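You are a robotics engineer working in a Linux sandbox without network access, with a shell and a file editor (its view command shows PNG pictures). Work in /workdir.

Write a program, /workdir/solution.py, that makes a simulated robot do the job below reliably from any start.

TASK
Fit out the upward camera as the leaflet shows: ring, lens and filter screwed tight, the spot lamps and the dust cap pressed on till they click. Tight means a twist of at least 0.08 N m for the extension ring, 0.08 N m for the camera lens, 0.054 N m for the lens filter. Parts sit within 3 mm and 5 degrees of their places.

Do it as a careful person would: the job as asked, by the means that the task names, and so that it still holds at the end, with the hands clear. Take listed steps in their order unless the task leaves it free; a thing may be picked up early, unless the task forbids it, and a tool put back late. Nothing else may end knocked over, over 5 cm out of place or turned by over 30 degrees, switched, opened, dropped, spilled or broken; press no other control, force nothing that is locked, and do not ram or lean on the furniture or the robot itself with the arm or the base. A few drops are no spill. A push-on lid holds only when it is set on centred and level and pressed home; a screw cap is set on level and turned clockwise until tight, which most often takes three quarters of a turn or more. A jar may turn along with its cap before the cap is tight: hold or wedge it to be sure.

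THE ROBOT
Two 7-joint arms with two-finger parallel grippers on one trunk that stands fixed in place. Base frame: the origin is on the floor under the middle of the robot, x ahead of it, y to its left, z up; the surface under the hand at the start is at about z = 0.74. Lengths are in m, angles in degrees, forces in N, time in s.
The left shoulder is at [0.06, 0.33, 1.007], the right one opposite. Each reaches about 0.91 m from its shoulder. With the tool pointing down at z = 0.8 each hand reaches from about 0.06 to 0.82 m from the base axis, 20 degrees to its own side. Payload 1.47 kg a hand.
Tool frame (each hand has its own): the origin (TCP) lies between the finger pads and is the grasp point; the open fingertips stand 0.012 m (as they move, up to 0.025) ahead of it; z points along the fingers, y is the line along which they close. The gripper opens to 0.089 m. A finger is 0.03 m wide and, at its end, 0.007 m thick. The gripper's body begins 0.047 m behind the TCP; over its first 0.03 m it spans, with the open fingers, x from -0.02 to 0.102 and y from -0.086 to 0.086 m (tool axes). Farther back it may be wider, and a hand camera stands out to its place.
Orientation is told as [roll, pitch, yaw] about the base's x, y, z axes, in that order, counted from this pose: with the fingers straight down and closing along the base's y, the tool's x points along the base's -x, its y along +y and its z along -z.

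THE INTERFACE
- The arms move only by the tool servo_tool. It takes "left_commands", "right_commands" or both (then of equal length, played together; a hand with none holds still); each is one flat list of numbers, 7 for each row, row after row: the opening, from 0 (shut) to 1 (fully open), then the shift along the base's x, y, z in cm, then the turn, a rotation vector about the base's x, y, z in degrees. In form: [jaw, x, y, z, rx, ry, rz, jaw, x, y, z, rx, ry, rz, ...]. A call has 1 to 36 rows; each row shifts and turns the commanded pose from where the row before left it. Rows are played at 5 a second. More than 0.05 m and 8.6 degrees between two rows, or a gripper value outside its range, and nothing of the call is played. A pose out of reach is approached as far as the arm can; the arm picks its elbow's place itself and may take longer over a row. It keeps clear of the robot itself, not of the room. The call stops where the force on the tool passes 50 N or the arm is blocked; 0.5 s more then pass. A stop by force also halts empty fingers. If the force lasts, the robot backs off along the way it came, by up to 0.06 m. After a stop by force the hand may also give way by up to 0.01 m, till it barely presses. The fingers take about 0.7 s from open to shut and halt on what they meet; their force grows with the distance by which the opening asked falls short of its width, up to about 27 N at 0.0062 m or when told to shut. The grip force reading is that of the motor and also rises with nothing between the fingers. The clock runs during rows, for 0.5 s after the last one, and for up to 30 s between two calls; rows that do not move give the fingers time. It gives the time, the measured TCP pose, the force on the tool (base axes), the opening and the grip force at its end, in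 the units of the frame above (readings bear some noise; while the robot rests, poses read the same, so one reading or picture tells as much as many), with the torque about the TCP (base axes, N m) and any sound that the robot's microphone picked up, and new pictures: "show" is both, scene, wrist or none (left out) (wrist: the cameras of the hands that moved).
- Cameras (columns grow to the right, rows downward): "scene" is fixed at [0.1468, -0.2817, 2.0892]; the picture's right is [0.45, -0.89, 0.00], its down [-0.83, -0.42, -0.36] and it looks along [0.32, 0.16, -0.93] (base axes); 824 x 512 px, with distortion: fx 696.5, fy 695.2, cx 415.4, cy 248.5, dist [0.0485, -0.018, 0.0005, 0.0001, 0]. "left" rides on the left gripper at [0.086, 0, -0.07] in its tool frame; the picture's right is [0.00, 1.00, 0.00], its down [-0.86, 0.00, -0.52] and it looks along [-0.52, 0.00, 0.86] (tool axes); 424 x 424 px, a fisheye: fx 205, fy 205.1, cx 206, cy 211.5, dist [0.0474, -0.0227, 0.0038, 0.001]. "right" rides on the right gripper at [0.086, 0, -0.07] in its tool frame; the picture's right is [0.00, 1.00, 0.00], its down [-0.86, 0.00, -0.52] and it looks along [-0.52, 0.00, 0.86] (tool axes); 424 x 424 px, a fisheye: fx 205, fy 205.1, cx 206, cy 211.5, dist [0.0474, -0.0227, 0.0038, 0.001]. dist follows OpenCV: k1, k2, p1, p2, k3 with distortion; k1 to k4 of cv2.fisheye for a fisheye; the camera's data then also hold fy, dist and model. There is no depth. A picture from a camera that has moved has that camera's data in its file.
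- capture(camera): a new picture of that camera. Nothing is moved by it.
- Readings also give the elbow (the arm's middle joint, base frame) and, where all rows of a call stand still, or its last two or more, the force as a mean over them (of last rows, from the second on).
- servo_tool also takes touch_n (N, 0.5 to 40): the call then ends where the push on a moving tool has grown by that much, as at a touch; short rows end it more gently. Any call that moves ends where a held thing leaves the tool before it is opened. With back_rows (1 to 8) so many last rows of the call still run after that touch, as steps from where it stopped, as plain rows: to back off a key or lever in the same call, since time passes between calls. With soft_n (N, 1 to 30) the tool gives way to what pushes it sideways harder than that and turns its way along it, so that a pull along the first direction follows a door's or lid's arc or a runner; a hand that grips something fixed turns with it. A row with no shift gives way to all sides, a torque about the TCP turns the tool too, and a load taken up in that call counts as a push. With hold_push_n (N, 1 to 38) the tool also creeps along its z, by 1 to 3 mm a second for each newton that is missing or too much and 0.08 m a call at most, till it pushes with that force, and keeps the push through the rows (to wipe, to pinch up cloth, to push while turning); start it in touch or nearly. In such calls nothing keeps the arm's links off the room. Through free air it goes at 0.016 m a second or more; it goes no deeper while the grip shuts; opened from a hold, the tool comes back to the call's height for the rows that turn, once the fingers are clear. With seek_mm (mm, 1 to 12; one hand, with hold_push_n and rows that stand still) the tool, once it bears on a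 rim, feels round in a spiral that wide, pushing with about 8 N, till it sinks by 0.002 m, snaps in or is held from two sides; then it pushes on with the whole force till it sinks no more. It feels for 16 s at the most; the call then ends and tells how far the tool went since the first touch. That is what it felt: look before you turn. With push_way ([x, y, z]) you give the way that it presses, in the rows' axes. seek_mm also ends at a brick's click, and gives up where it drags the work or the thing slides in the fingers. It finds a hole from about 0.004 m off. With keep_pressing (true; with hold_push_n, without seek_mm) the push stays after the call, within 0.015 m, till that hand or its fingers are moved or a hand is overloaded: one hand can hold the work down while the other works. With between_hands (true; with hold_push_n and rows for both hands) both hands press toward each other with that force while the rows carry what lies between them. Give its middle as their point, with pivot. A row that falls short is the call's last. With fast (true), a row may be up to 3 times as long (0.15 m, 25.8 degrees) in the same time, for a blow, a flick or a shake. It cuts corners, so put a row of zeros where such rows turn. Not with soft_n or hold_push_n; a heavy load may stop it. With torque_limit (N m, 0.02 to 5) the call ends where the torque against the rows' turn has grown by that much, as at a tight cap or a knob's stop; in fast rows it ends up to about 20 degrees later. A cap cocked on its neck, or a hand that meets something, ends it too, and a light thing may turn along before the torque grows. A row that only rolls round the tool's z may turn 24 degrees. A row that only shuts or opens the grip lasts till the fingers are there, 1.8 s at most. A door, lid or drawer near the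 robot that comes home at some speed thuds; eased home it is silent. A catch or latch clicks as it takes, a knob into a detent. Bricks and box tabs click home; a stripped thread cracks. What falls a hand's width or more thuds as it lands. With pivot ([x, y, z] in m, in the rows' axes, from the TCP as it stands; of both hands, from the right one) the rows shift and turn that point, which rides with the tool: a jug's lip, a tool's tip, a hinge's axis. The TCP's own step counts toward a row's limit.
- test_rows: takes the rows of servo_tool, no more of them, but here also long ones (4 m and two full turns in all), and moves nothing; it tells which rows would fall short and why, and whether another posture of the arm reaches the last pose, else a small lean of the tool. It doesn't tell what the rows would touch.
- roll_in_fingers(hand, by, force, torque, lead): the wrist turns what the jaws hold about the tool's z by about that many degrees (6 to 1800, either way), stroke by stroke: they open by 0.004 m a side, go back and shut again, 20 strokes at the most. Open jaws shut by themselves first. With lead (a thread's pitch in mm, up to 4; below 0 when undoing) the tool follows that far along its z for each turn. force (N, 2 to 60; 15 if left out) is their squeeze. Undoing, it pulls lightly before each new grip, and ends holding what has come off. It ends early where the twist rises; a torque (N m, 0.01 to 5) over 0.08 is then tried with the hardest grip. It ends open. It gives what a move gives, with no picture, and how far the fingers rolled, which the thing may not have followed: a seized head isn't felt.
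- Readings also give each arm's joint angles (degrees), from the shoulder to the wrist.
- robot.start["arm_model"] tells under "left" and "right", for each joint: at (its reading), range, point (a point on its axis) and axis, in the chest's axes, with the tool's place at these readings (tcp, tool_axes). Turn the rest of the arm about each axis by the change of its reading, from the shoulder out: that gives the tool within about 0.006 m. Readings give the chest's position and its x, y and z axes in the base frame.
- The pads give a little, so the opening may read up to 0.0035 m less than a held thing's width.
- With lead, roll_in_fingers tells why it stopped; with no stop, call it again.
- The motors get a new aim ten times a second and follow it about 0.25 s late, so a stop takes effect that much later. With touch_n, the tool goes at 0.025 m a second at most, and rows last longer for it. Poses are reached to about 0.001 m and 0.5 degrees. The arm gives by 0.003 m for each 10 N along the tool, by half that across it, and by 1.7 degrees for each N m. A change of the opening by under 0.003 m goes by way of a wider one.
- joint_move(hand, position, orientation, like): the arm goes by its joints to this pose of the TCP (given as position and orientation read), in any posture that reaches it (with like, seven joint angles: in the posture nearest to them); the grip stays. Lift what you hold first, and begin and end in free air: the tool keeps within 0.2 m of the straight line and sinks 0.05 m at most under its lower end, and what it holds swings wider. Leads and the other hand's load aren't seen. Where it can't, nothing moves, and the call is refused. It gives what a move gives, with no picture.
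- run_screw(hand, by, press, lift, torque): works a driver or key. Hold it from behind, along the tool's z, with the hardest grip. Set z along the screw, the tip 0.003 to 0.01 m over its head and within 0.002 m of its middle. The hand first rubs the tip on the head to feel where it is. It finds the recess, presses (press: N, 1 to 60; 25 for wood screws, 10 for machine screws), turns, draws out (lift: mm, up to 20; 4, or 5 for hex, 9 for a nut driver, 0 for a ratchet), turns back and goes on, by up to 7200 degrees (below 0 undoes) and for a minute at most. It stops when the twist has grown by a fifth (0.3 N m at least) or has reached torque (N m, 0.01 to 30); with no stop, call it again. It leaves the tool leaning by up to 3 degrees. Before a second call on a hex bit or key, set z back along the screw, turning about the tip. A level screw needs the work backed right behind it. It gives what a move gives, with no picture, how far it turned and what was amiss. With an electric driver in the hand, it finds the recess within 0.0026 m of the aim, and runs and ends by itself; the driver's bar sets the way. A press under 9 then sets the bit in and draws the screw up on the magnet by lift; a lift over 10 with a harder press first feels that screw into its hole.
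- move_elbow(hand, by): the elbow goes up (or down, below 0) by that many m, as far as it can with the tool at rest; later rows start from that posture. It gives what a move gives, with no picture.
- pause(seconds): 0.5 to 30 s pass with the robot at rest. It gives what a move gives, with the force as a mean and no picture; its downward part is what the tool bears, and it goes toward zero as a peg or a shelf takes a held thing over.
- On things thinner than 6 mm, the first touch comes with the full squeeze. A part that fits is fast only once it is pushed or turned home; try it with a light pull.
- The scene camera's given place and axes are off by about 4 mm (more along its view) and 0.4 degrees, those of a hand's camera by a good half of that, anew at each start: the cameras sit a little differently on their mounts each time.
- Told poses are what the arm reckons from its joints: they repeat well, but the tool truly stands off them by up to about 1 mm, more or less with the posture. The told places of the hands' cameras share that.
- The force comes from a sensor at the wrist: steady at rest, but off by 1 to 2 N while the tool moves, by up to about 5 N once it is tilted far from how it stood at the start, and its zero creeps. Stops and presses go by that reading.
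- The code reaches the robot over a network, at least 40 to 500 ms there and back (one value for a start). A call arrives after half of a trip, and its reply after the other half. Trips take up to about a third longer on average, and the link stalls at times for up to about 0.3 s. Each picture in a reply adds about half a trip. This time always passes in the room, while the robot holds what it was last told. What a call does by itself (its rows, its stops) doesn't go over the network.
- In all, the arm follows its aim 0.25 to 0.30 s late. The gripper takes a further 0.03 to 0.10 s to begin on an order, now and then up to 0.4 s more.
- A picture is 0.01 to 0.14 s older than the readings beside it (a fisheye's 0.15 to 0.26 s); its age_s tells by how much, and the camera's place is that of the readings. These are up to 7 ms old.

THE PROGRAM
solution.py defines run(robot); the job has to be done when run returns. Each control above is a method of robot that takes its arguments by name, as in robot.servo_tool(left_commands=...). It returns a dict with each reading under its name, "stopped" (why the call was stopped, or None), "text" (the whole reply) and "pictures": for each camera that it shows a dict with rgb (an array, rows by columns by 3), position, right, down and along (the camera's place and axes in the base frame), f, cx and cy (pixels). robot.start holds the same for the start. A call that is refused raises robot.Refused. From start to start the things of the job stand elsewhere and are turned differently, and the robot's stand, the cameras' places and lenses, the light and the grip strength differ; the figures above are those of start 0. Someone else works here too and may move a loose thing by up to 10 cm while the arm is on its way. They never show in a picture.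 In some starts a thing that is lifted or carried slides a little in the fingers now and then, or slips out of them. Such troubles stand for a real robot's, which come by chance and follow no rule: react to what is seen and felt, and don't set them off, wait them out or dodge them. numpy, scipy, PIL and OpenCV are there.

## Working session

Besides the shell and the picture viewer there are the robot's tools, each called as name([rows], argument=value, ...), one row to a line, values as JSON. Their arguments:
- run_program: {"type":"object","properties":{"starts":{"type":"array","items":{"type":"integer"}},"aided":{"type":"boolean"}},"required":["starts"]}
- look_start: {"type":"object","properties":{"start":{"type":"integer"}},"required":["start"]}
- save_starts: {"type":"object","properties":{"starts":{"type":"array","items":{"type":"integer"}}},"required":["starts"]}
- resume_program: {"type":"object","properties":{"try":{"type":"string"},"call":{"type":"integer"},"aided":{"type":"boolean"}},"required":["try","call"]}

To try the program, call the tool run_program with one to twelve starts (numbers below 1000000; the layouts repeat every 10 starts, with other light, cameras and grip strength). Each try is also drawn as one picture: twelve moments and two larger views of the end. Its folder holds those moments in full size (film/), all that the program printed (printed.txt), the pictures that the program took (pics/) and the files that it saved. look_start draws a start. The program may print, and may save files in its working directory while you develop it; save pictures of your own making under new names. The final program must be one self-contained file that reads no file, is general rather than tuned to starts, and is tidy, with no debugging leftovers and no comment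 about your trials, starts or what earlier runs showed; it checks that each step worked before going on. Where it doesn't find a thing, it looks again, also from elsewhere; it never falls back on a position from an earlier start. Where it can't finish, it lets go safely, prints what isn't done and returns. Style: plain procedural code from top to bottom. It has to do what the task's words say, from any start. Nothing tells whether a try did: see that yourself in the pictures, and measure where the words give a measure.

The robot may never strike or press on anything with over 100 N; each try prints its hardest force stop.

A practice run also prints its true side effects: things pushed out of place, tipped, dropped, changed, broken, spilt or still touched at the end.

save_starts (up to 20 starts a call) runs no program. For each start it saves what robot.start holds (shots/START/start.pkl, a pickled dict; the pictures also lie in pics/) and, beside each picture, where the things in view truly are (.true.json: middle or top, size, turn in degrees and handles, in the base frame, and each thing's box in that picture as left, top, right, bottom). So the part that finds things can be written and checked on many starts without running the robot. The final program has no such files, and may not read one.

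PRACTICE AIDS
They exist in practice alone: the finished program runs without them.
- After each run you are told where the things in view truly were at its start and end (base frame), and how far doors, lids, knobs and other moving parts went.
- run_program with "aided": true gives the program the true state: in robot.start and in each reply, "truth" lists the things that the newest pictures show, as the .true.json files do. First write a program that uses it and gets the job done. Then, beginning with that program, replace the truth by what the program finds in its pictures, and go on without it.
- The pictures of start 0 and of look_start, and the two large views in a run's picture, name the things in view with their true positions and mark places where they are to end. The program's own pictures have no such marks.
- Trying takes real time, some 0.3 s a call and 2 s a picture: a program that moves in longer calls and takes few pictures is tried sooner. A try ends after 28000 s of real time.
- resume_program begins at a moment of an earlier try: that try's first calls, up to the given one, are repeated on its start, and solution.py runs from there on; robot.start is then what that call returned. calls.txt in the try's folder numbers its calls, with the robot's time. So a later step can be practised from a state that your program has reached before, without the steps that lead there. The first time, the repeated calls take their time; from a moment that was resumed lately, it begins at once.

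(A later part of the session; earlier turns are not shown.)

```bash
cd /workdir && cat src/00_shapes.py src/10_pictures.py src/20_finding.py
```

```text
"""Fits out the upward camera: ring, lens, filter, lamp frame, spot lamps and dust cap.

Lengths are in metres and angles in degrees. A pose is a 4 x 4 matrix. A thing is a dict with its
kind, its pose (the origin lies in the middle of its foot) and whether it is fixed.
"""
import cv2
import numpy as np
from numpy.linalg import inv, norm
from scipy.spatial.transform import Rotation

# ---------------------------------------------------------------- shapes

TABLE = 0.74
UP = np.array([0.0, 0.0, 1.0])
OPEN = 0.089
SIDE = {"left": 1, "right": -1}


def box(half_x, half_y, low, high, x=0.0, y=0.0):
    return False, np.array([x, y, (low + high) / 2]), np.array([half_x, half_y, (high - low) / 2])


def cylinder(radius, low, high, x=0.0, y=0.0):
    return (True,) + box(radius, radius, low, high, x, y)[1:]


def circle(radius, height, x=0.0, y=0.0):
    return cylinder(radius, height, height, x, y)


PIN = 0.0087
POSTS = [(0.052, 0.052), (-0.052, 0.052), (-0.052, -0.052), (0.052, -0.052)]
SOCKETS = [(0.052, 0.0), (0.0, 0.052), (-0.052, 0.0), (0.0, -0.052)]
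SOLIDS = {
    "base": [box(0.07, 0.07, 0, 0.008), box(0.0217, 0.0217, 0.008, 0.0535),
             cylinder(0.0172, 0.0535, 0.062)]
            + [cylinder(0.007, 0.008, 0.062, *at) for at in POSTS]
            + [cylinder(0.003, 0.062, 0.07, *at) for at in POSTS],
    "ring": [cylinder(0.0157, 0.0043, 0.018), cylinder(0.0125, 0, 0.0043)],
    "lens": [cylinder(0.0179, 0.0055, 0.048), cylinder(0.0125, 0, 0.0055)],
    "filter": [cylinder(0.0176, 0.0035, 0.0145), cylinder(0.015, 0, 0.0035)],
    "frame": [box(0.012 + abs(y), 0.012 + abs(x), 0, 0.012, x, y) for x, y in SOCKETS],
    "lamp": [cylinder(0.0105, PIN, 0.0468), cylinder(0.004, 0, PIN)],
    "cap": [cylinder(0.02185, 0, 0.0128)],
    "holder": [box(0.098, 0.022, 0, 0.0155)],
    "book": [box(0.105, 0.074, 0, 0.016)],
    "tote": [box(0.1, 0.07, 0, 0.055)],
    "leaflet": [box(0.1485, 0.21, -0.003, 0, 0.1485)],
    "stand": [box(0.092, 0.213, 0, 0.03, 0.11)],
    "unseen": [box(0.45, 1.0, 0, 0.27, 0.75)],
}
OUTLINES = dict(
    SOLIDS,
    cap=[cylinder(0.02185, 0.001, 0.0128), circle(0.0187, 0)],
    ring=SOLIDS["ring"] + [circle(0.013, 0.018), circle(0.0097, 0)],
    lens=SOLIDS["lens"] + [cylinder(0.0179, 0.0165, 0.0218), cylinder(0.0179, 0.0365, 0.04)],
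    filter=SOLIDS["filter"] + [circle(0.015, 0.0145), circle(0.0135, 0)],
    lamp=SOLIDS["lamp"] + [circle(0.009, 0.0468)],
    frame=[box(0.064, 0.064, 0, 0.012), box(0.04, 0.04, 0.012, 0.012)]
    + [circle(0.0032, 0.012, *at) for at in POSTS]
    + [circle(0.007, 0.012, *at) for at in SOCKETS])

readings = {}  # the robot's newest readings
mounts = {}  # for each hand, its camera's pose in the tool's frame
targets = {}  # for each hand, the pose last commanded
jaws = {}  # for each hand, the opening last commanded
things = []  # all that has been found on the table or mounted


def shift(x=0.0, y=0.0, z=0.0):
    pose = np.eye(4)
    pose[:3, 3] = x, y, z
    return pose


def turn(axes, angles):
    pose = np.eye(4)
    pose[:3, :3] = Rotation.from_euler(axes, angles, degrees=True).as_matrix()
    return pose


def nudge(step):
    """The pose of a shift (first three numbers) and a rotation vector in radians (last three)."""
    pose = shift(*step[:3])
    pose[:3, :3] = Rotation.from_rotvec(step[3:]).as_matrix()
    return pose


def apply(pose, points):
    return points @ np.swapaxes(pose[..., :3, :3], -1, -2) + pose[..., None, :3, 3]


def fingertip(width):
    """How far the fingertips stand ahead of the TCP at this opening."""
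    return np.interp(width / OPEN, np.linspace(0, 1, 6), [0.0242, 0.025, 0.0245, 0.0224, 0.018, 0.012])


def finger_solids(width):
    """Pad, finger, knuckle and link of both sides, in the tool's frame."""
    tip = fingertip(width)
    parts = [(0.015, 0.007, 0.038, 0), (0.009, 0.013, 0.045, 0.012), (0.013, 0.019, 0.07, 0.039),
             (0.008, 0.035, 0.075, 0.047), (0.008, 0.051, 0.08, 0.057)]
    return [box(half, thick / 2, tip - back, tip - front, 0, side * (width + thick) / 2)
            for half, thick, back, front in parts for side in (1, -1)]


def skin(solids, spacing):
    """Points spread over the surface of solids."""
    points = []
    for is_round, middle, half in solids:
        steps = [np.linspace(-1, 1, int(2 * size / spacing) + 2) for size in half]
        cube = np.stack(np.meshgrid(*steps), -1).reshape(-1, 3)
        cube = cube[np.abs(cube).max(1) == 1]
        if is_round:
            cube[:, :2] /= np.maximum(norm(cube[:, :2], axis=1, keepdims=True), 1)
        points.append(middle + cube * half)
    return np.vstack(points)


def middle_of(thing):
    return apply(thing["pose"], SOLIDS[thing["kind"]][0][1][None] * UP)[0]


def tilt_of(thing):
    return np.degrees(np.arccos(np.clip(thing["pose"][2, 2], -1, 1)))


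def known(kind, fixed=None):
    return [thing for thing in things if thing["kind"] == kind and fixed in (None, thing["fixed"])]


def forget(part):
    things[:] = [thing for thing in things if thing is not part]


def number_of(kind):
    return len(SOCKETS) if kind == "lamp" else 1


def is_missing(kind):
    return len(known(kind)) < number_of(kind)


def distance(thing, points):
    """Distance of points from a thing, below zero inside it."""
    local = apply(inv(thing["pose"]), points)
    nearest = np.inf
    for is_round, middle, half in SOLIDS[thing["kind"]]:
        x, y, z = np.moveaxis(np.abs(local - middle), -1, 0)
        gaps = [np.hypot(x, y) - half[0]] if is_round else [x - half[0], y - half[1]]
        gaps = np.array(gaps + [z - half[2]])
        nearest = np.minimum(nearest, norm(np.maximum(gaps, 0), axis=0) + np.minimum(gaps.max(0), 0))
    return nearest


def hidden(solids, pose, eye, points, margin):
    """Which points some solids, grown by a margin, hide from an eye."""
    to_local = inv(pose)
    local = apply(to_local, points)
    ray = apply(to_local, eye[None]) - local + 1e-12
    result = np.zeros(points.shape[:-1], bool)
    for is_round, middle, half in solids:
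        start, size = local - middle, half + margin
        one, other = (-size - start) / ray, (size - start) / ray
        enter, leave = np.minimum(one, other).max(-1), np.maximum(one, other).min(-1)
        if is_round:
            a = (ray[..., :2] ** 2).sum(-1)
            b = (start * ray)[..., :2].sum(-1)
            c = (start[..., :2] ** 2).sum(-1) - size[0] ** 2
            root = np.sqrt(np.maximum(b * b - a * c, 0))
            enter, leave = np.maximum(enter, (-b - root) / a), np.minimum(leave, (root - b) / a)
        result |= (leave > np.maximum(enter, 0)) & (enter < 1)
    return result


def outline(kind, eye):
    """Points and tangents along the edges that face an eye, all in the thing's own frame."""
    points, tangents = [], []
    for is_round, middle, half in OUTLINES[kind]:
        sight = eye - middle
        if is_round:
            angle = np.linspace(0, 2 * np.pi, 8 + int(half[0] / 0.0004), endpoint=False)
            outward = np.stack([np.cos(angle), np.sin(angle), 0 * angle], 1)
            rim = outward * half
            spread = np.arccos(min(1, half[0] / norm(sight[:2])))
            angle = np.arctan2(sight[1], sight[0]) + np.array([spread, -spread] * int(spread > 0.7))
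            uprights = np.stack([np.cos(angle), np.sin(angle), 0 * angle], 1) * half
        else:
            faces = np.array([[1, 0, 0], [0, 1, 0], [-1, 0, 0], [0, -1, 0.0]])
            outward = np.repeat(faces, 14, 0)
            rim = (outward + np.cross(UP, outward) * np.tile(np.linspace(-0.88, 0.88, 14), 4)[:, None]) * half
            facing = (faces * (sight - faces * half)).sum(1) > 0
            uprights = ((faces + np.roll(faces, 1, 0)) * half)[facing != np.roll(facing, 1)]
        facing = (outward * (sight - rim)).sum(1) > 0
        for end in (1, -1) if half[2] else (1,):
            seen = facing | (end * sight[2] > half[2]) | (half[2] == 0)
            points.append(middle + rim[seen] + end * half * UP)
            tangents.append(np.cross(UP, outward[seen]))
        for level in np.linspace(-1, 1, int(half[2] / 0.0015) + 1)[1:-1]:
            points.append(middle + uprights + level * half * UP)
            tangents.append(np.tile(UP, (len(uprights), 1)))
    return np.vstack(points), np.vstack(tangents)


# ---------------------------------------------------------------- pictures

def tool_pose(hand):
    orientation = turn("xyz", readings[hand + "_orientation"]) @ turn("y", 180)
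    return shift(*readings[hand + "_position"]) @ orientation


def pixels(view, points):
    """Where points in the camera's frame appear in a fisheye picture."""
    radius = np.hypot(points[..., 0], points[..., 1]) + 1e-12
    angle = np.arctan2(radius, points[..., 2])
    scale = angle * np.polyval([*view["dist"][::-1], 1], angle ** 2) / radius
    return points[..., :2] * scale[..., None] * [view["f"], view["fy"]] + [view["cx"], view["cy"]]


def sample(image, at, method=cv2.INTER_LINEAR):
    return cv2.remap(image, at.astype(np.float32), None, method)


def camera_pose(view):
    return view["tool"] @ mounts[view["hand"]]


def in_picture(view, at):
    """Which pixels lie inside the fisheye's circle and above the gripper's body."""
    offset = (at - [view["cx"], view["cy"]]) / view["f"]
    return (norm(offset, axis=-1) < 0.97) & (offset[..., 1] < 0.55)


def make_view(hand, picture):
    """A hand camera's picture, with the tool's pose and the fingers' shape at that time."""
    smooth = cv2.GaussianBlur(picture["rgb"].astype(np.float32), (0, 0), 0.6)
    fingers = finger_solids(readings[hand + "_grip_width"])
    return dict(picture, hand=hand, tool=tool_pose(hand), fingers=fingers, smooth=smooth)


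def edge_profiles(view, thing, others, reach):
    """Measures how strong an edge the picture has across each visible point of a thing's outline.

    Gives the points in the thing's frame, their normals in the picture, and for each the strengths
    from -reach to reach pixels, in steps of a quarter pixel.
    """
    camera = camera_pose(view)
    to_camera = inv(camera) @ thing["pose"]
    points, tangents = outline(thing["kind"], inv(to_camera)[:3, 3])
    at = pixels(view, apply(to_camera, points))
    along = pixels(view, apply(to_camera, points + 1e-4 * tangents)) - at
    along /= norm(along, axis=1, keepdims=True) + 1e-12
    normal = along[:, ::-1] * [-1, 1]
    covers = [(SOLIDS[thing["kind"]], thing["pose"], -0.0003), (view["fingers"], view["tool"], -0.0002)]
    seen = in_picture(view, at)
    for solids, pose, margin in covers + [(SOLIDS[other["kind"]], other["pose"], 0.0005) for other in others]:
        seen &= ~hidden(solids, pose, camera[:3, 3], apply(thing["pose"], points), margin)
    line = at[:, None] + np.arange(-reach, reach + 0.1, 0.25)[:, None] * normal[:, None]
    across, lengthwise = (norm(sample(view["smooth"], line + step[:, None] / 2, cv2.INTER_CUBIC)
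                               - sample(view["smooth"], line - step[:, None] / 2, cv2.INTER_CUBIC), axis=2)
                          for step in (normal, along))
    return points[seen], normal[seen], (across * (lengthwise < 0.6 * across))[seen]


def nearest_edges(strength, reach):
    """The offset in pixels and the contrast of the likeliest edge in each profile."""
    steps = np.arange(-reach, reach + 0.1, 0.25)[1:-1]
    here = strength[:, 1:-1]
    peaks = here * (here > strength[:, :-2]) * (here >= strength[:, 2:])
    best = np.argmax(np.sqrt(peaks) * np.exp(-(steps / reach) ** 2), 1)
    return steps[best], peaks[np.arange(len(best)), best]


def fit(thing, views, slack, frame=None, reach=8, free_mount=False):
    """Moves a thing onto its edges in the views and gives the share of its edges that agree.

    slack tells how far it is likely to be off along and about the axes of frame (by default the
    room's axes, at the thing). With free_mount the camera's place on the hand is fitted as well.
    """
    first, hand = thing["pose"], views[0]["hand"]
    first_mount = mounts[hand]
    frame = shift(*middle_of(thing)) if frame is None else frame
    others = [other for other in things if other is not thing and distance(other, first[None, :3, 3])[0] < 0.12]
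    scale = np.r_[slack[:3], np.radians(slack[3:]), ([0.002] * 3 + [0.004] * 3) * free_mount]
    unit = np.eye(len(scale))

    def put(state):
        thing["pose"] = frame @ nudge((state * scale)[:6]) @ inv(frame) @ first
        if free_mount:
            mounts[hand] = first_mount @ nudge((state * scale)[6:])

    def measure(state, width):
        put(state)
        edges, normals, strengths = zip(*(edge_profiles(view, thing, others, width) for view in views))
        places = []
        for trial in [*(state + 0.001 * unit), state]:
            put(trial)
            at = [pixels(view, apply(inv(camera_pose(view)) @ thing["pose"], edge)) for view, edge in zip(views, edges)]
            places.append((np.vstack(at) * np.vstack(normals)).sum(1))
        return np.vstack(strengths), (places[:-1] - places[-1]).T / 0.001

    # Many trial poses first, so that neighbouring edges are not taken for each other.
    state, random = np.zeros(len(scale)), np.random.default_rng(0)
    for spread in (1.5, 0.5):
        strength, slopes = measure(state, reach)
        trials = random.normal(size=(3000, len(scale))) * np.linspace(0, spread, 3000)[:, None]
        columns = np.clip(np.round(4 * (trials @ slopes.T + reach)), 0, 8 * reach).astype(int)
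        gain = np.sqrt(np.minimum(strength / 30, 1))[np.arange(len(strength)), columns].sum(1)
        state = state + trials[np.argmax(gain - 0.5 * ((state + trials) ** 2).sum(1))]
    for width in (5, 4, 3) * free_mount + (2, 2, 2):
        strength, slopes = measure(state, width)
        offset, contrast = nearest_edges(strength, width)
        step = 0 * state
        for _ in range(5):
            weight = np.minimum(contrast / 15, 1) ** 2 / (1 + ((slopes @ step - offset) * 3 / width) ** 2)
            step = np.linalg.solve(slopes.T * weight @ slopes + unit, slopes.T * weight @ offset - state)
        state = state + step
    put(state)
    return np.sum((np.abs(slopes @ step - offset) < 0.9) & (contrast > 4)) / max(len(contrast), 30)


# ---------------------------------------------------------------- finding things

CELL = 0.0025
GRID = np.dstack(np.broadcast_arrays(np.arange(0.15, 1.2, CELL)[:, None], np.arange(-1.0, 1.0, CELL), TABLE))
ON_TABLE = [0.0015, 0.0015, 0.0003, 0.1, 0.1, 3]
LYING = turn("y", 90)
LEANING = shift(z=0.005) @ turn("y", -60)
LOW, HIGH = 0.012, 0.047

bare_room = np.zeros(GRID.shape[:2])  # how far the table is bare round each cell of the grid
table_colour = {}  # for each hand, how its camera last saw the table


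def patch(half_x, half_y, x=0.0):
    return [box(half_x, half_y, 0, 0, x)]


def spot(radius):
    return [cylinder(radius, 0, 0)]


# How things may rest and look from above: kind, pose on the table, turns to try, and coloured patches.
LOOKS = [
    ("leaflet", LEANING, range(0, 360, 3),
     [("pale", LOW, patch(0.03, 0.21, 0.03)), ("table", LOW, patch(0.008, 0.21, -0.008))]),
    ("base", shift(), range(0, 90, 5), [("navy", HIGH, patch(0.0217, 0.0217)), ("metal", LOW, patch(0.07, 0.07))]),
    ("tote", shift(), range(0, 180, 5), [("black", HIGH, patch(0.1, 0.07))]),
    ("book", shift(), range(0, 180, 5), [("cover", LOW, patch(0.105, 0.074))]),
    ("holder", shift(), range(0, 180, 4), [("grey", LOW, patch(0.098, 0.022))]),
    ("frame", shift(), range(0, 90, 5), [("blue", LOW, SOLIDS["frame"])]),
    ("cap", shift(), [0], [("yellow", LOW, spot(0.022))]),
    ("filter", shift(), [0], [("red", LOW, spot(0.018))]),
    ("ring", shift(), [0], [("brass", LOW, spot(0.016))]),
    ("lens", shift(), [0], [("black", HIGH, spot(0.018))]),
    ("lens", shift(-0.026, 0, 0.018) @ LYING, range(0, 360, 10), [("black", LOW, patch(0.021, 0.018))]),
    ("lamp", shift(), [0], [("white", HIGH, spot(0.009))]),
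    ("lamp", shift(-0.028, 0, 0.011) @ LYING, range(0, 360, 10),
     [("metal", LOW, patch(0.019, 0.01)), ("brass", LOW, patch(0.004, 0.004, -0.024))]),
]


def sees(view, points):
    """Where points appear in a view, and which of them the gripper leaves free."""
    covered = np.zeros(view["rgb"].shape[:2], np.uint8)
    for solid in view["fingers"]:
        corners = pixels(view, apply(inv(mounts[view["hand"]]), skin([solid], 0.01)))
        cv2.fillConvexPoly(covered, cv2.convexHull(np.round(corners).astype(np.int32)), 1)
    at = pixels(view, apply(inv(camera_pose(view)), points))
    return at, in_picture(view, at) & (sample(cv2.dilate(covered, np.ones((9, 9))), at) == 0)


def colours(view):
    """Sorts a picture's pixels by their colour next to that of the table."""
    image = np.log(view["smooth"] + 7)
    at, seen = sees(view, GRID[60:280:4, ::4])
    table = sample(image, at)[seen]
    table = table[(table[:, 1] > 4.3) & (table[:, 0] - table[:, 2] > 0.1)]
    for width in (0.1, 0.05):
        if len(table) > 30:
            tint = table[:, 2] - table[:, 0]
            table = table[np.abs(tint - np.median(tint)) < width]
    if len(table) > 30:
        table_colour[view["hand"]] = np.median(table, 0)
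    red, light, blue = np.moveaxis(image - table_colour.get(view["hand"], np.median(image, (0, 1))), -1, 0)
    green, blue = light - red, blue - red
    backdrop = cv2.morphologyEx(cv2.medianBlur(light, 5), cv2.MORPH_OPEN, np.ones((19, 19)))
    neutral = (blue > 0.07) & (blue < 0.4)
    return {"table": (np.abs(blue) < 0.08) & (np.abs(green) < 0.05) & (light > -0.7),
            "cover": (neutral & (light > -0.25)) | (green < -0.6),
            "neutral": neutral, "pale": neutral & (light > -0.25), "metal": neutral & (light > -0.55),
            "white": (blue > 0.04) & (blue < 0.4) & (light - backdrop > 0.2) & (light > -0.2),
            "grey": neutral & (light < -0.45) & (light > -1.05),
            "black": (light < -0.9) & (green > -0.2) & (blue > -0.2),
            "blue": (blue > 0.7) & (light > -0.85), "navy": (blue > 0.55) & (light < -0.5),
            "yellow": (blue < -0.6) & (light > -0.2) & (green > -0.4), "red": green < -0.6,
            "brass": (blue < -0.22) & (green > -0.45)}


def plan_view(views, height):
    """For each colour, the share of the views that show it at each cell of a level over the table."""
    points = GRID + height * UP
    votes, voters = 0, 0
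    for view in views:
        eye = camera_pose(view)[:3, 3]
        at, seen = sees(view, points)
        for leaflet in known("leaflet"):
            seen[seen] = ~hidden(SOLIDS["leaflet"], leaflet["pose"], eye, points[seen], 0.004)
        seen = (seen * ((eye[2] - TABLE - height) / norm(points - eye, axis=-1)) ** 2).astype(np.float32)
        votes = votes + np.array([sample(mask.astype(np.float32), at) * seen for mask in view["colours"].values()])
        voters = voters + seen
    return dict(zip(views[0]["colours"], votes / np.maximum(voters, 0.8)))


def stencil(solids, yaw):
    """A filter that gives a map's mean inside some solids less its mean just around them."""
    cells = int(max(norm(middle[:2]) + norm(half[:2]) for _, middle, half in solids) / CELL) + 6
    steps = np.arange(-cells, cells + 1) * CELL
    points = np.stack(np.meshgrid(steps, steps, indexing="ij"), -1) @ turn("z", yaw)[:2, :2]
    gap = np.inf
    for is_round, middle, half in solids:
        offset = np.abs(points - middle[:2])
        gap = np.minimum(gap, norm(offset, axis=-1) - half[0] if is_round else (offset - half[:2]).max(-1))
    inside, around = gap < 0, (gap > 0.004) & (gap < 0.012)
    return (inside / inside.sum() - around / around.sum()).astype(np.float32)


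def support(x, y):
    """The height of the table at a place, or of a flat thing that lies there."""
    column = np.array([[x, y, TABLE + z] for z in np.arange(0, 0.0175, 0.0005)])
    inside = np.any([distance(thing, column) <= 0 for thing in things] + [column[:, 2] == TABLE], 0)
    return column[inside, 2].max()


def candidates(kind, views, levels, on_table):
    """Things of one kind that the views may show, each with a score from its colour and edges."""
    result = []
    for _, rest, yaws, patches in (look for look in LOOKS if look[0] == kind):
        best, best_yaw = np.zeros(on_table.shape), np.zeros(on_table.shape)
        for yaw in yaws:
            score = on_table * np.mean([cv2.filter2D(levels[height][colour], -1, stencil(solids, yaw))
                                        for colour, height, solids in patches], 0)
            best_yaw[score > best] = yaw
            best = np.maximum(best, score)
        for _ in range(10 if kind in PARTS else 4):
            cell = np.unravel_index(best.argmax(), best.shape)
            if best[cell] < 0.15:
                break
            x, y, _ = GRID[cell]
            under = support(x, y)
            thing = {"kind": kind, "pose": shift(x, y, under) @ turn("z", best_yaw[cell]) @ rest, "fixed": False}
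            thing["score"] = best[cell] + fit(thing, views, [0.003, 0.003, 0.003, 0.1, 0.1, 3], reach=6)
            floors = rest[2, 3] + np.array([TABLE, under, max(TABLE, under - PIN * (kind == "lamp"))])
            thing["pose"][2, 3] = floors[np.abs(floors - thing["pose"][2, 3]).argmin()]
            result.append(thing)
            best[norm(GRID - GRID[cell], axis=-1) < 0.02] = 0
    return sorted(result, key=lambda thing: -thing["score"])


def lowest(thing):
    return apply(thing["pose"], skin(SOLIDS[thing["kind"]], 0.003))[:, 2].min()


def tumbled(kind, middle, axis):
    """A round part with its middle at a place and its axis in any direction."""
    tilt, yaw = np.degrees([np.arccos(axis[2] / norm(axis)), np.arctan2(axis[1], axis[0])])
    pose = shift(*middle) @ turn("yz", [tilt, yaw]) @ shift(*-SOLIDS[kind][0][1] * UP)
    return {"kind": kind, "pose": pose, "fixed": False}


def resting(kind, place, axis):
    """A round part that rests on a place, with its axis in any direction."""
    part = tumbled(kind, place, axis)
    return dict(part, pose=shift(z=place[2] - lowest(part)) @ part["pose"])


def rough_poses(kind, place, views):
    """Middles and axes with which a round part would best fill the space that shows its colour."""
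    steps = np.arange(-30, 31) * 0.002
    cube = place + np.stack(np.meshgrid(steps, steps, steps, indexing="ij"), -1).reshape(61, -1, 3)
    votes, voters = 0, 0
    for view in views:
        at, seen = sees(view, cube)
        votes += seen * sample(colours(view)[PARTS[kind]["colour"]].astype(np.float32), at)
        voters += seen
    filled = ((votes / np.maximum(voters, 2)) ** 2 - (cube[..., 2] < TABLE)).reshape(61, 61, 61)
    body = skin(SOLIDS[kind][:1], 0.005) - SOLIDS[kind][0][1]
    random, result = np.random.default_rng(0), []
    for axis in [UP, UP] + [turn("z", yaw)[0, :3] for yaw in range(0, 180, 30)]:
        middle = place
        for spread in (1, 0.5, 0.25, 0.1):
            middles = middle + spread * 0.012 * random.normal(size=(400, 3))
            axes = axis + spread * 0.15 * random.normal(size=(400, 3))
            angles = np.c_[np.arccos(axes[:, 2] / norm(axes, axis=1)), np.arctan2(axes[:, 1], axes[:, 0])]
            offsets = body @ Rotation.from_euler("yz", angles).inv().as_matrix()
            cells = [np.round((middles[:, None] + size * offsets - place) / 0.002) for size in (0.85, 1.2)]
            inside, outside = (filled[tuple(np.clip(cell + 30, 0, 60).astype(int).T)] for cell in cells)
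            best = (inside - np.maximum(outside, 0)).mean(0).argmax()
            middle, axis = middles[best], axes[best] / norm(axes[best])
        result.append((middle, axis))
    return result


def colour_share(part, view):
    """How much of a part's surface has the part's colour in a view."""
    at, seen = sees(view, apply(part["pose"], skin(SOLIDS[part["kind"]], 0.003))[None])
    coloured = sample(colours(view)[PARTS[part["kind"]]["colour"]].astype(np.float32), at)
    return coloured[seen].sum() / max(seen.sum(), 1)


def evidence(thing, views):
    """Counts the points of a thing's outline that lie on an edge against those that do not."""
    offset, contrast = nearest_edges(np.vstack([edge_profiles(view, thing, things, 2)[2] for view in views]), 2)
    return np.sum(np.exp(-(offset / 0.7) ** 2) * np.minimum(contrast / 12, 1) - 0.25)


def likely_poses(guess, views):
    """The ways in which a part may rest near a guess: those square to the table and those propped up askew."""
    kind, place = guess["kind"], middle_of(guess)
    square, askew = [dict(guess)], []
    if kind == "frame":
        for tilt in (4, 9, 15, 22):
            for yaw in range(0, 360, 45):
                pose = shift(*place) @ turn("zyz", [-yaw, tilt, yaw]) @ shift(*-place) @ guess["pose"]
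                askew.append(dict(guess, pose=shift(z=TABLE - lowest(dict(guess, pose=pose))) @ pose))
        return square, askew
    for middle, axis in rough_poses(kind, place, views):
        below, squared = [*middle[:2], support(*middle[:2])], UP if abs(axis[2]) > 0.7 else axis * [1, 1, 0]
        square += [resting(kind, below, way * squared) for way in (1, -1)]
        askew += [tumbled(kind, middle, way * axis) for way in (1, -1)]
    return square, askew


def locate(guess, views):
    """Finds how a part lies near a guess: on either end, on its side or askew; None if it is not there."""
    square, askew = likely_poses(guess, views)
    trials = [(part, [0.002, 0.002, 0.0002, 0.1, 0.1, 6], 1.25) for part in square]
    trials += [(part, [0.002, 0.002, 0.002, 6, 6, 6], 1) for part in askew]
    best, most = None, 16 * len(views)
    for part, slack, weight in trials:
        fit(part, views, slack)
        if fit(part, views, np.divide(slack, 2), reach=4) > 0.5 and lowest(part) > TABLE - 0.002 and stands_clear(part):
            part["score"] = weight * evidence(part, views)
            if part["score"] > most and np.mean([colour_share(part, view) for view in views]) > 0.2:
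                best, most = part, part["score"]
    return best


def stands_clear(thing):
    """Whether a thing can be there without cutting into those that are known."""
    body = apply(thing["pose"], skin(SOLIDS[thing["kind"]][:1], 0.005))
    return all(distance(other, body).min() > -0.003 for other in things)


def find_things(views, wary=False):
    """Replaces all that is known of loose things by what the views show; gives the doubtful finds.

    When wary, a part that is not where it was before counts as doubtful: it may have tumbled.
    """
    earlier = things[:]
    things[:] = [thing for thing in things if thing["fixed"]]
    for view in views:
        view["colours"] = colours(view)
    levels = {height: plan_view(views, height) for height in (LOW, HIGH)}
    bare = (levels[LOW]["table"] > 0.3).astype(np.uint8)
    bare_room[:] = CELL * cv2.distanceTransform(cv2.medianBlur(bare, 5), cv2.DIST_L2, 5)
    bare = cv2.erode(bare, np.ones((7, 7), np.uint8))
    contours, _ = cv2.findContours(bare, cv2.RETR_EXTERNAL, cv2.CHAIN_APPROX_SIMPLE)
    on_table = cv2.fillConvexPoly(0 * bare, cv2.convexHull(max(contours, key=cv2.contourArea)), 1)
    doubtful = []
    for kind in dict.fromkeys(look[0] for look in LOOKS):
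        for thing in candidates(kind, views, levels, on_table) if is_missing(kind) else []:
            moved = not any(old["kind"] == kind and abs(tilt_of(old) - tilt_of(thing)) < 5
                            and norm(middle_of(old) - middle_of(thing)) < 0.008 for old in earlier)
            sure = thing["score"] > 0.9 and stands_clear(thing) and not (wary and moved and kind in PARTS)
            if sure and is_missing(kind):
                things.append(thing)
            elif kind in PARTS:
                doubtful.append(thing)
        if kind in ("leaflet", "tote", "book", "holder") and not known(kind):
            things.extend(thing for thing in earlier if thing["kind"] == kind)
        if kind == "leaflet":
            things.extend([dict(thing, kind="stand", pose=thing["pose"] @ inv(LEANING)) for thing in known(kind)])
            levels = {height: plan_view(views, height) for height in (LOW, HIGH)}
    return doubtful
```

```bash
cd /workdir && cat src/30_arm.py src/40_survey.py
```

```text
# ---------------------------------------------------------------- moving an arm

ARM_RADIUS = 0.065
HAND_SKIN = skin([box(0.03, 0.058, -0.09, -0.043), box(0.042, 0.058, -0.16, -0.09),
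                  box(0.026, 0.022, -0.102, -0.06, 0.088), box(0.03, 0.015, -0.13, -0.09, 0.06),
                  box(0.017, 0.02, -0.124, -0.078, -0.045)], 0.009)


def aim(heading, lean):
    """The tool pointing down, its camera toward the heading and its fingers leaning that way."""
    return turn("xyz", [180, -lean, heading])


def forward(hand, angles):
    """Tool poses, joint points and joint axes for rows of joint angles."""
    model = readings["arm_model"][hand]
    link = np.tile(shift(*readings["chest position"]), (len(angles), 1, 1))
    points, axes = [], []
    for angle, point, axis in zip((angles - model["at"]).T, np.array(model["point"]), model["axis"]):
        points.append(apply(link, point[None])[:, 0])
        axes.append(link[:, :3, :3] @ axis)
        joint = np.tile(np.eye(4), (len(angles), 1, 1))
        joint[:, :3, :3] = Rotation.from_rotvec(np.outer(angle, axis / norm(axis)), degrees=True).as_matrix()
        joint[:, :3, 3] = point - joint[:, :3, :3] @ point
        link = link @ joint
    tool = shift(*model["tcp"])
    tool[:3, :3] = np.transpose(model["tool_axes"])
    return link @ tool, np.stack(points, 1), np.stack(axes, 1)


def bearing(hand, places):
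    """The direction of places as seen from a shoulder."""
    offset = np.asarray(places)[..., :2] - readings["arm_model"][hand]["point"][0][:2]
    return np.degrees(np.arctan2(offset[..., 1], offset[..., 0]))


def postures(hand, poses):
    """Joint angles with the elbow up for tool poses, and how awkward they are (inf: out of reach)."""
    model = readings["arm_model"][hand]
    low, high = np.transpose(model["range"])
    angles = np.tile([0.0, 30, 0, 90, 0, 60, 0], (len(poses), 1))
    angles[:, 0] = bearing(hand, poses[:, :3, 3]) * model["axis"][0][2]
    for count in range(40):
        tool, points, axes = forward(hand, angles)
        spin = Rotation.from_matrix(poses[:, :3, :3] @ np.swapaxes(tool[:, :3, :3], 1, 2)).as_rotvec()
        miss = np.hstack([poses[:, :3, 3] - tool[:, :3, 3], 0.3 * spin])
        slopes = np.concatenate([np.cross(axes, tool[:, None, :3, 3] - points), 0.3 * axes], 2)
        eager = slopes * np.array([1, 1, 0.02, 1, 0.5, 1, 1] if count > 7 else [0] * 6 + [1])[:, None]
        pull = np.linalg.solve(np.swapaxes(slopes, 1, 2) @ eager + 1e-4 * np.eye(6), miss[..., None])
        step = np.degrees(eager @ pull)[..., 0]
        angles += step * 25 / np.maximum(np.abs(step).max(1, keepdims=True), 25)
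        angles[:, 3] = np.maximum(angles[:, 3], 40)
    angles[:, 6] = (angles[:, 6] + 180) % 360 - 180
    in_range = ((angles > low + 6) & (angles < high - 6)).all(1) & (np.abs(angles[:, 3:5]) < [160, 115]).all(1)
    reached = in_range & (norm(miss, axis=1) < 3e-4)
    awkward = (np.maximum(60 - angles[:, 3], 0) / 20) ** 2 + ((angles[:, [2, 4, 6]] / [40, 100, 170]) ** 2).sum(1)
    return angles, np.where(reached, awkward, np.inf)


def room_at(points, most):
    """How far points are from the nearest thing, counted up to most."""
    room = np.full(points.shape[:-1], most)
    for thing in things:
        corners = apply(thing["pose"], skin(SOLIDS[thing["kind"]], 0.02))
        near = ((points > corners.min(0) - most) & (points < corners.max(0) + most)).all(-1)
        room[near] = np.minimum(room[near], distance(thing, points[near]))
    return room


def clearance(hand, angles, points):
    """For each posture, the room that is left round the arm and round points on the tool."""
    tool, joints, axes = forward(hand, angles)
    ends = [(joints[:, 0], joints[:, 3]), (joints[:, 3], joints[:, 4]), (joints[:, 4], joints[:, 6])]
    ends += [(joints[:, i] - 0.05 * axes[:, i], joints[:, i] + 0.05 * axes[:, i]) for i in (3, 5)]
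    arm = np.concatenate([np.linspace(one, other, 8, axis=1) for one, other in ends], 1)
    points = apply(tool, points)
    room = np.minimum(room_at(points, 0.03).min(1), room_at(arm, 0.1).min(1) - ARM_RADIUS)
    lowest = np.minimum(points[..., 2].min(1), arm[..., 2].min(1) - ARM_RADIUS)
    return np.where(lowest > TABLE + 0.0005, room, -1)


def hand_skin(width):
    return np.vstack([HAND_SKIN, skin(finger_solids(width), 0.005)])


def rate(hand, poses, width, margin):
    """How awkward and cramped tool poses are (inf: they cannot be taken with that margin)."""
    angles, cost = postures(hand, poses.reshape(-1, 4, 4))
    reached = np.isfinite(cost)
    if reached.any():
        room = clearance(hand, angles[reached], hand_skin(width))
        cost[reached] += np.where(room > margin, 0.02 / np.maximum(room, margin), np.inf)
    return cost.reshape(poses.shape[:-2])


def note(reply):
    readings.update(reply)
    return reply


def servo(robot, hand, goal=None, width=None, pace=0.02, **options):
    """Moves the tool straight to a pose; with width, the fingers go to that opening.

    Rows count from the pose last commanded, not from the measured one, so that pose is kept track of.
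    """
    if width is not None:
        jaws[hand] = min(width / OPEN, 1)
    here = targets[hand]
    goal = here if goal is None else goal
    point = here[:3, 3] + options.get("pivot", 0)
    step = apply(goal @ inv(here), point[None])[0] - point
    spin = Rotation.from_matrix(goal[:3, :3] @ here[:3, :3].T).as_rotvec(degrees=True)
    count = min(int(max(norm(step) / pace, norm(spin) / 8.5)) + 1, 36)
    rows = [jaws[hand], *(100 * step / count), *(spin / count)] * count
    reply = note(robot.servo_tool(**{hand + "_commands": [float(value) for value in rows]}, **options))
    if "on the row's line" in (reply["stopped"] or ""):
        share = (tool_pose(hand) - here)[:3, 3] @ step / max(step @ step, 1e-9)
        goal = shift(*point) @ nudge(share * np.r_[step, np.radians(spin)]) @ shift(*-point) @ here
    elif reply["stopped"] or "out of reach" in reply["text"]:
        goal = tool_pose(hand)
    targets[hand] = goal
    return reply


def settle(robot, hand):
    """Lets the arm come to rest; where it stands clearly off its aim, later moves allow for that."""
    note(robot.pause(seconds=0.5))
    miss = (tool_pose(hand) - targets[hand])[:3, 3]
    targets[hand] = shift(*miss - np.clip(miss, -0.0005, 0.0005)) @ targets[hand]


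def glide(robot, hand, goal=None, **options):
    """A straight move through free air, which must not be stopped."""
    reply = servo(robot, hand, goal, **options)
    if reply["stopped"]:
        raise RuntimeError(f"the {hand} hand was stopped: {reply['stopped']}")


def swing(robot, hand, first, last, goal=None):
    """Goes from one posture to another, in pieces so short that the arm has no cause to take another way."""
    count = int(np.max(np.abs(last - first) / [65, 45, 45, 45, 45, 45, 90])) + 1
    pieces = np.linspace(first, last, count + 1)[1:]
    poses = forward(hand, pieces)[0]
    if goal is not None:
        poses[-1] = goal
    for angles, pose in zip(pieces, poses):
        orientation = Rotation.from_matrix((pose @ turn("y", 180))[:3, :3]).as_euler("xyz", degrees=True)
        try:
            reply = note(robot.joint_move(hand=hand, position=pose[:3, 3].tolist(),
                                          orientation=orientation.tolist(), like=angles.tolist()))
        except robot.Refused:
            reply = servo(robot, hand, pose)
        targets[hand] = tool_pose(hand) if reply["stopped"] else pose
        if reply["stopped"]:
            raise RuntimeError(f"the {hand} arm was stopped: {reply['stopped']}")


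def route(hand, goal, load=None):
    """The postures on the way to a pose, with the arm raised as far as is needed; None if no way is clear."""
    first = np.array(readings[hand + "_joint angles"])
    last = postures(hand, goal[None])[0][0]
    points = hand_skin(readings[hand + "_grip_width"])
    if load:
        points = np.vstack([points, apply(load["hold"], skin(SOLIDS[load["kind"]], 0.005))])
    raise_arm = np.array([0, -1, 0, 0, 0, -0.5, 0])
    lifts = sorted(((a, b) for a in (0, 8, 16, 28, 45) for b in (0, 8, 16, 28, 45)), key=sum)
    ways = []
    for before, after in lifts:
        raised = [first + before * raise_arm] * (before > 0) + [last + after * raise_arm] * (after > 0)
        stops = [first, *raised, last]
        path = np.vstack([np.linspace(one, other, int(np.abs(other - one).max() / 2) + 4)
                          for one, other in zip(stops, stops[1:])])
        tools = forward(hand, path)[0]
        room = np.minimum(clearance(hand, path, points), apply(tools, points)[..., 2].min(1) - TABLE)
        wanted = [0.7 * room[end] + 0.1 * norm(tools[:, :3, 3] - tools[end, :3, 3], axis=1) for end in (0, -1)]
        ways.append(((room / np.clip(np.minimum(*wanted), 0.001, 0.025))[1:].min(), stops))
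        if ways[-1][0] >= 1:
            break
    ease, stops = max(ways, key=lambda way: way[0])
    return stops if ease >= 0.2 else None


def travel(robot, hand, goal, load=None):
    """Goes to a pose by the joints, clear of all things."""
    stops = route(hand, goal, load)
    if not stops:
        raise RuntimeError(f"there is no clear way for the {hand} arm")
    for one, other in zip(stops, stops[1:]):
        swing(robot, hand, one, other, goal if other is stops[-1] else None)


def park(robot, hand):
    """Takes a hand to its own side, high up and out of the other arm's way."""
    pose = shift(0.2, 0.6 * SIDE[hand], TABLE + 0.36) @ aim(60 * SIDE[hand], 0)
    if norm(tool_pose(hand)[:3, 3] - pose[:3, 3]) > 0.02:
        travel(robot, hand, pose)


def make_way(robot, hand):
    park(robot, "left" if hand == "right" else "right")


# ---------------------------------------------------------------- looking over the table

def nearest_hands(place):
    return sorted(SIDE, key=lambda hand: -SIDE[hand] * place[1])


def look(robot, hand):
    settle(robot, hand)
    return make_view(hand, robot.capture(camera=hand)["pictures"][hand])


def look_from(robot, hand, poses):
    """Takes a view from each of the tool poses to which the way is clear."""
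    make_way(robot, hand)
    servo(robot, hand, width=OPEN)
    views = []
    for pose in poses:
        if route(hand, pose):
            travel(robot, hand, pose)
            views.append(look(robot, hand))
    return views


def sweep(robot, height, xs, ys):
    """Views straight down from a grid of places, each by the hand on that side."""
    places = [(x, y) for row, y in enumerate(sorted(ys, key=abs)) for x in xs[::(-1) ** row]]
    views = []
    for hand in SIDE:
        poses = [shift(*place, TABLE + height) @ aim(bearing(hand, place), 31) @ shift(*-mounts[hand][:3, 3])
                 for place in places if nearest_hands(place)[0] == hand]
        poses = [pose for pose in poses if rate(hand, pose[None], OPEN, 0.015)[0] < 2.5]
        if poses:
            views += look_from(robot, hand, poses)
    return views


def look_round(robot, hand, place):
    """Close views of a place from directions that differ as much as can be."""
    poses = np.array([shift(*place) @ aim(bearing(hand, place) + heading, lean)
                      @ shift(*-(mounts[hand] @ [0, -0.02, span, 1])[:3])
                      for heading in range(-100, 101, 25) for lean in (0, 20, 40, 60) for span in (0.18, 0.24, 0.32)])
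    cost = rate(hand, poses, OPEN, 0.015) + 40 * norm(poses[:, :3, 3] - place, axis=1)
    chosen, novelty = [], np.full(len(poses), 1.5)
    while len(chosen) < 6 and np.isfinite(cost).any():
        best = np.argmin(cost - 6 * novelty)
        chosen.append(best)
        cost[best] = np.inf
        novelty = np.minimum(novelty, norm(poses[:, :3, :3] - poses[best, :3, :3], axis=(1, 2)))
    return look_from(robot, hand, poses[sorted(chosen)])


def calibrate(robot, hand, slack):
    """Finds where the camera sits on a hand, from its views of the base."""
    base = known("base")[0]
    views = look_round(robot, hand, base["pose"][:3, 3] + 0.04 * UP)
    if views and fit(base, views, slack, free_mount=True) < 0.5:
        raise RuntimeError("the base is not where it seemed to be")


def find_base(robot):
    """Looks from above all that may stand on the table, then closely at the base with each hand."""
    for xs, ys in (((0.48, 0.68), (0.42, 0.14, -0.14, -0.42)), ((0.42, 0.58, 0.74), (0.56, 0.28, 0, -0.28, -0.56))):
        things[:] = [{"kind": "unseen", "pose": shift(z=TABLE), "fixed": False}]
        find_things(sweep(robot, 0.44, xs, ys))
        if known("base") and known("leaflet"):
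            break
    if not known("base"):
        raise RuntimeError("the camera's base was not found")
    base = known("base")[0]
    near, far = nearest_hands(middle_of(base))
    calibrate(robot, near, [0.005, 0.005, 0.001, 0.1, 0.1, 3])
    calibrate(robot, far, [0.001, 0.001, 0.001, 0.1, 0.1, 0.2])
    base["fixed"] = True


def inspect(robot, guess):
    """Looks closely at a doubtful find; if the part is there, it notes how it lies."""
    views = []
    things.append(guess)
    for hand in nearest_hands(middle_of(guess)):
        if len(views) < 4:
            views += look_round(robot, hand, middle_of(guess))
    things.pop()
    part = views and locate(guess, views)
    if part:
        things.append(part)


def survey(robot, wary=False):
    """Finds the loose things afresh; if a part is missing, it looks closer and from more places."""
    middle = middle_of(known("base")[0])
    views = []
    for xs, ys in (((0.45, 0.6, 0.75), (-0.33, -0.11, 0.11, 0.33)),
                   ((0.36, 0.52, 0.67, 0.82), (-0.66, -0.44, -0.22, 0, 0.22, 0.44, 0.66))):
        views += sweep(robot, 0.31, xs, middle[1] + np.array(ys))
        doubtful = sorted(find_things(views, wary), key=lambda guess: norm(middle_of(guess) - middle) - guess["score"])
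        for kind in PARTS:
            guesses = [guess for guess in doubtful if guess["kind"] == kind]
            for _ in range(number_of(kind) + 1):
                guesses = [guess for guess in guesses if room_at(middle_of(guess)[None], 0.01)[0] > 0]
                if guesses and is_missing(kind):
                    inspect(robot, guesses.pop(0))
        if not any(map(is_missing, PARTS)):
            break


def wake(robot):
    """Takes in the start's readings and lifts both hands above whatever stands on the table."""
    note(robot.start)
    for hand in SIDE:
        picture = robot.start["pictures"][hand]
        axes = np.transpose([picture["right"], picture["down"], picture["along"]])
        camera = nudge(np.r_[picture["position"], Rotation.from_matrix(axes).as_rotvec()])
        mounts[hand] = inv(tool_pose(hand)) @ camera
        targets[hand] = tool_pose(hand)
        servo(robot, hand, shift(z=TABLE + 0.38 - tool_pose(hand)[2, 3]) @ tool_pose(hand), OPEN)
```

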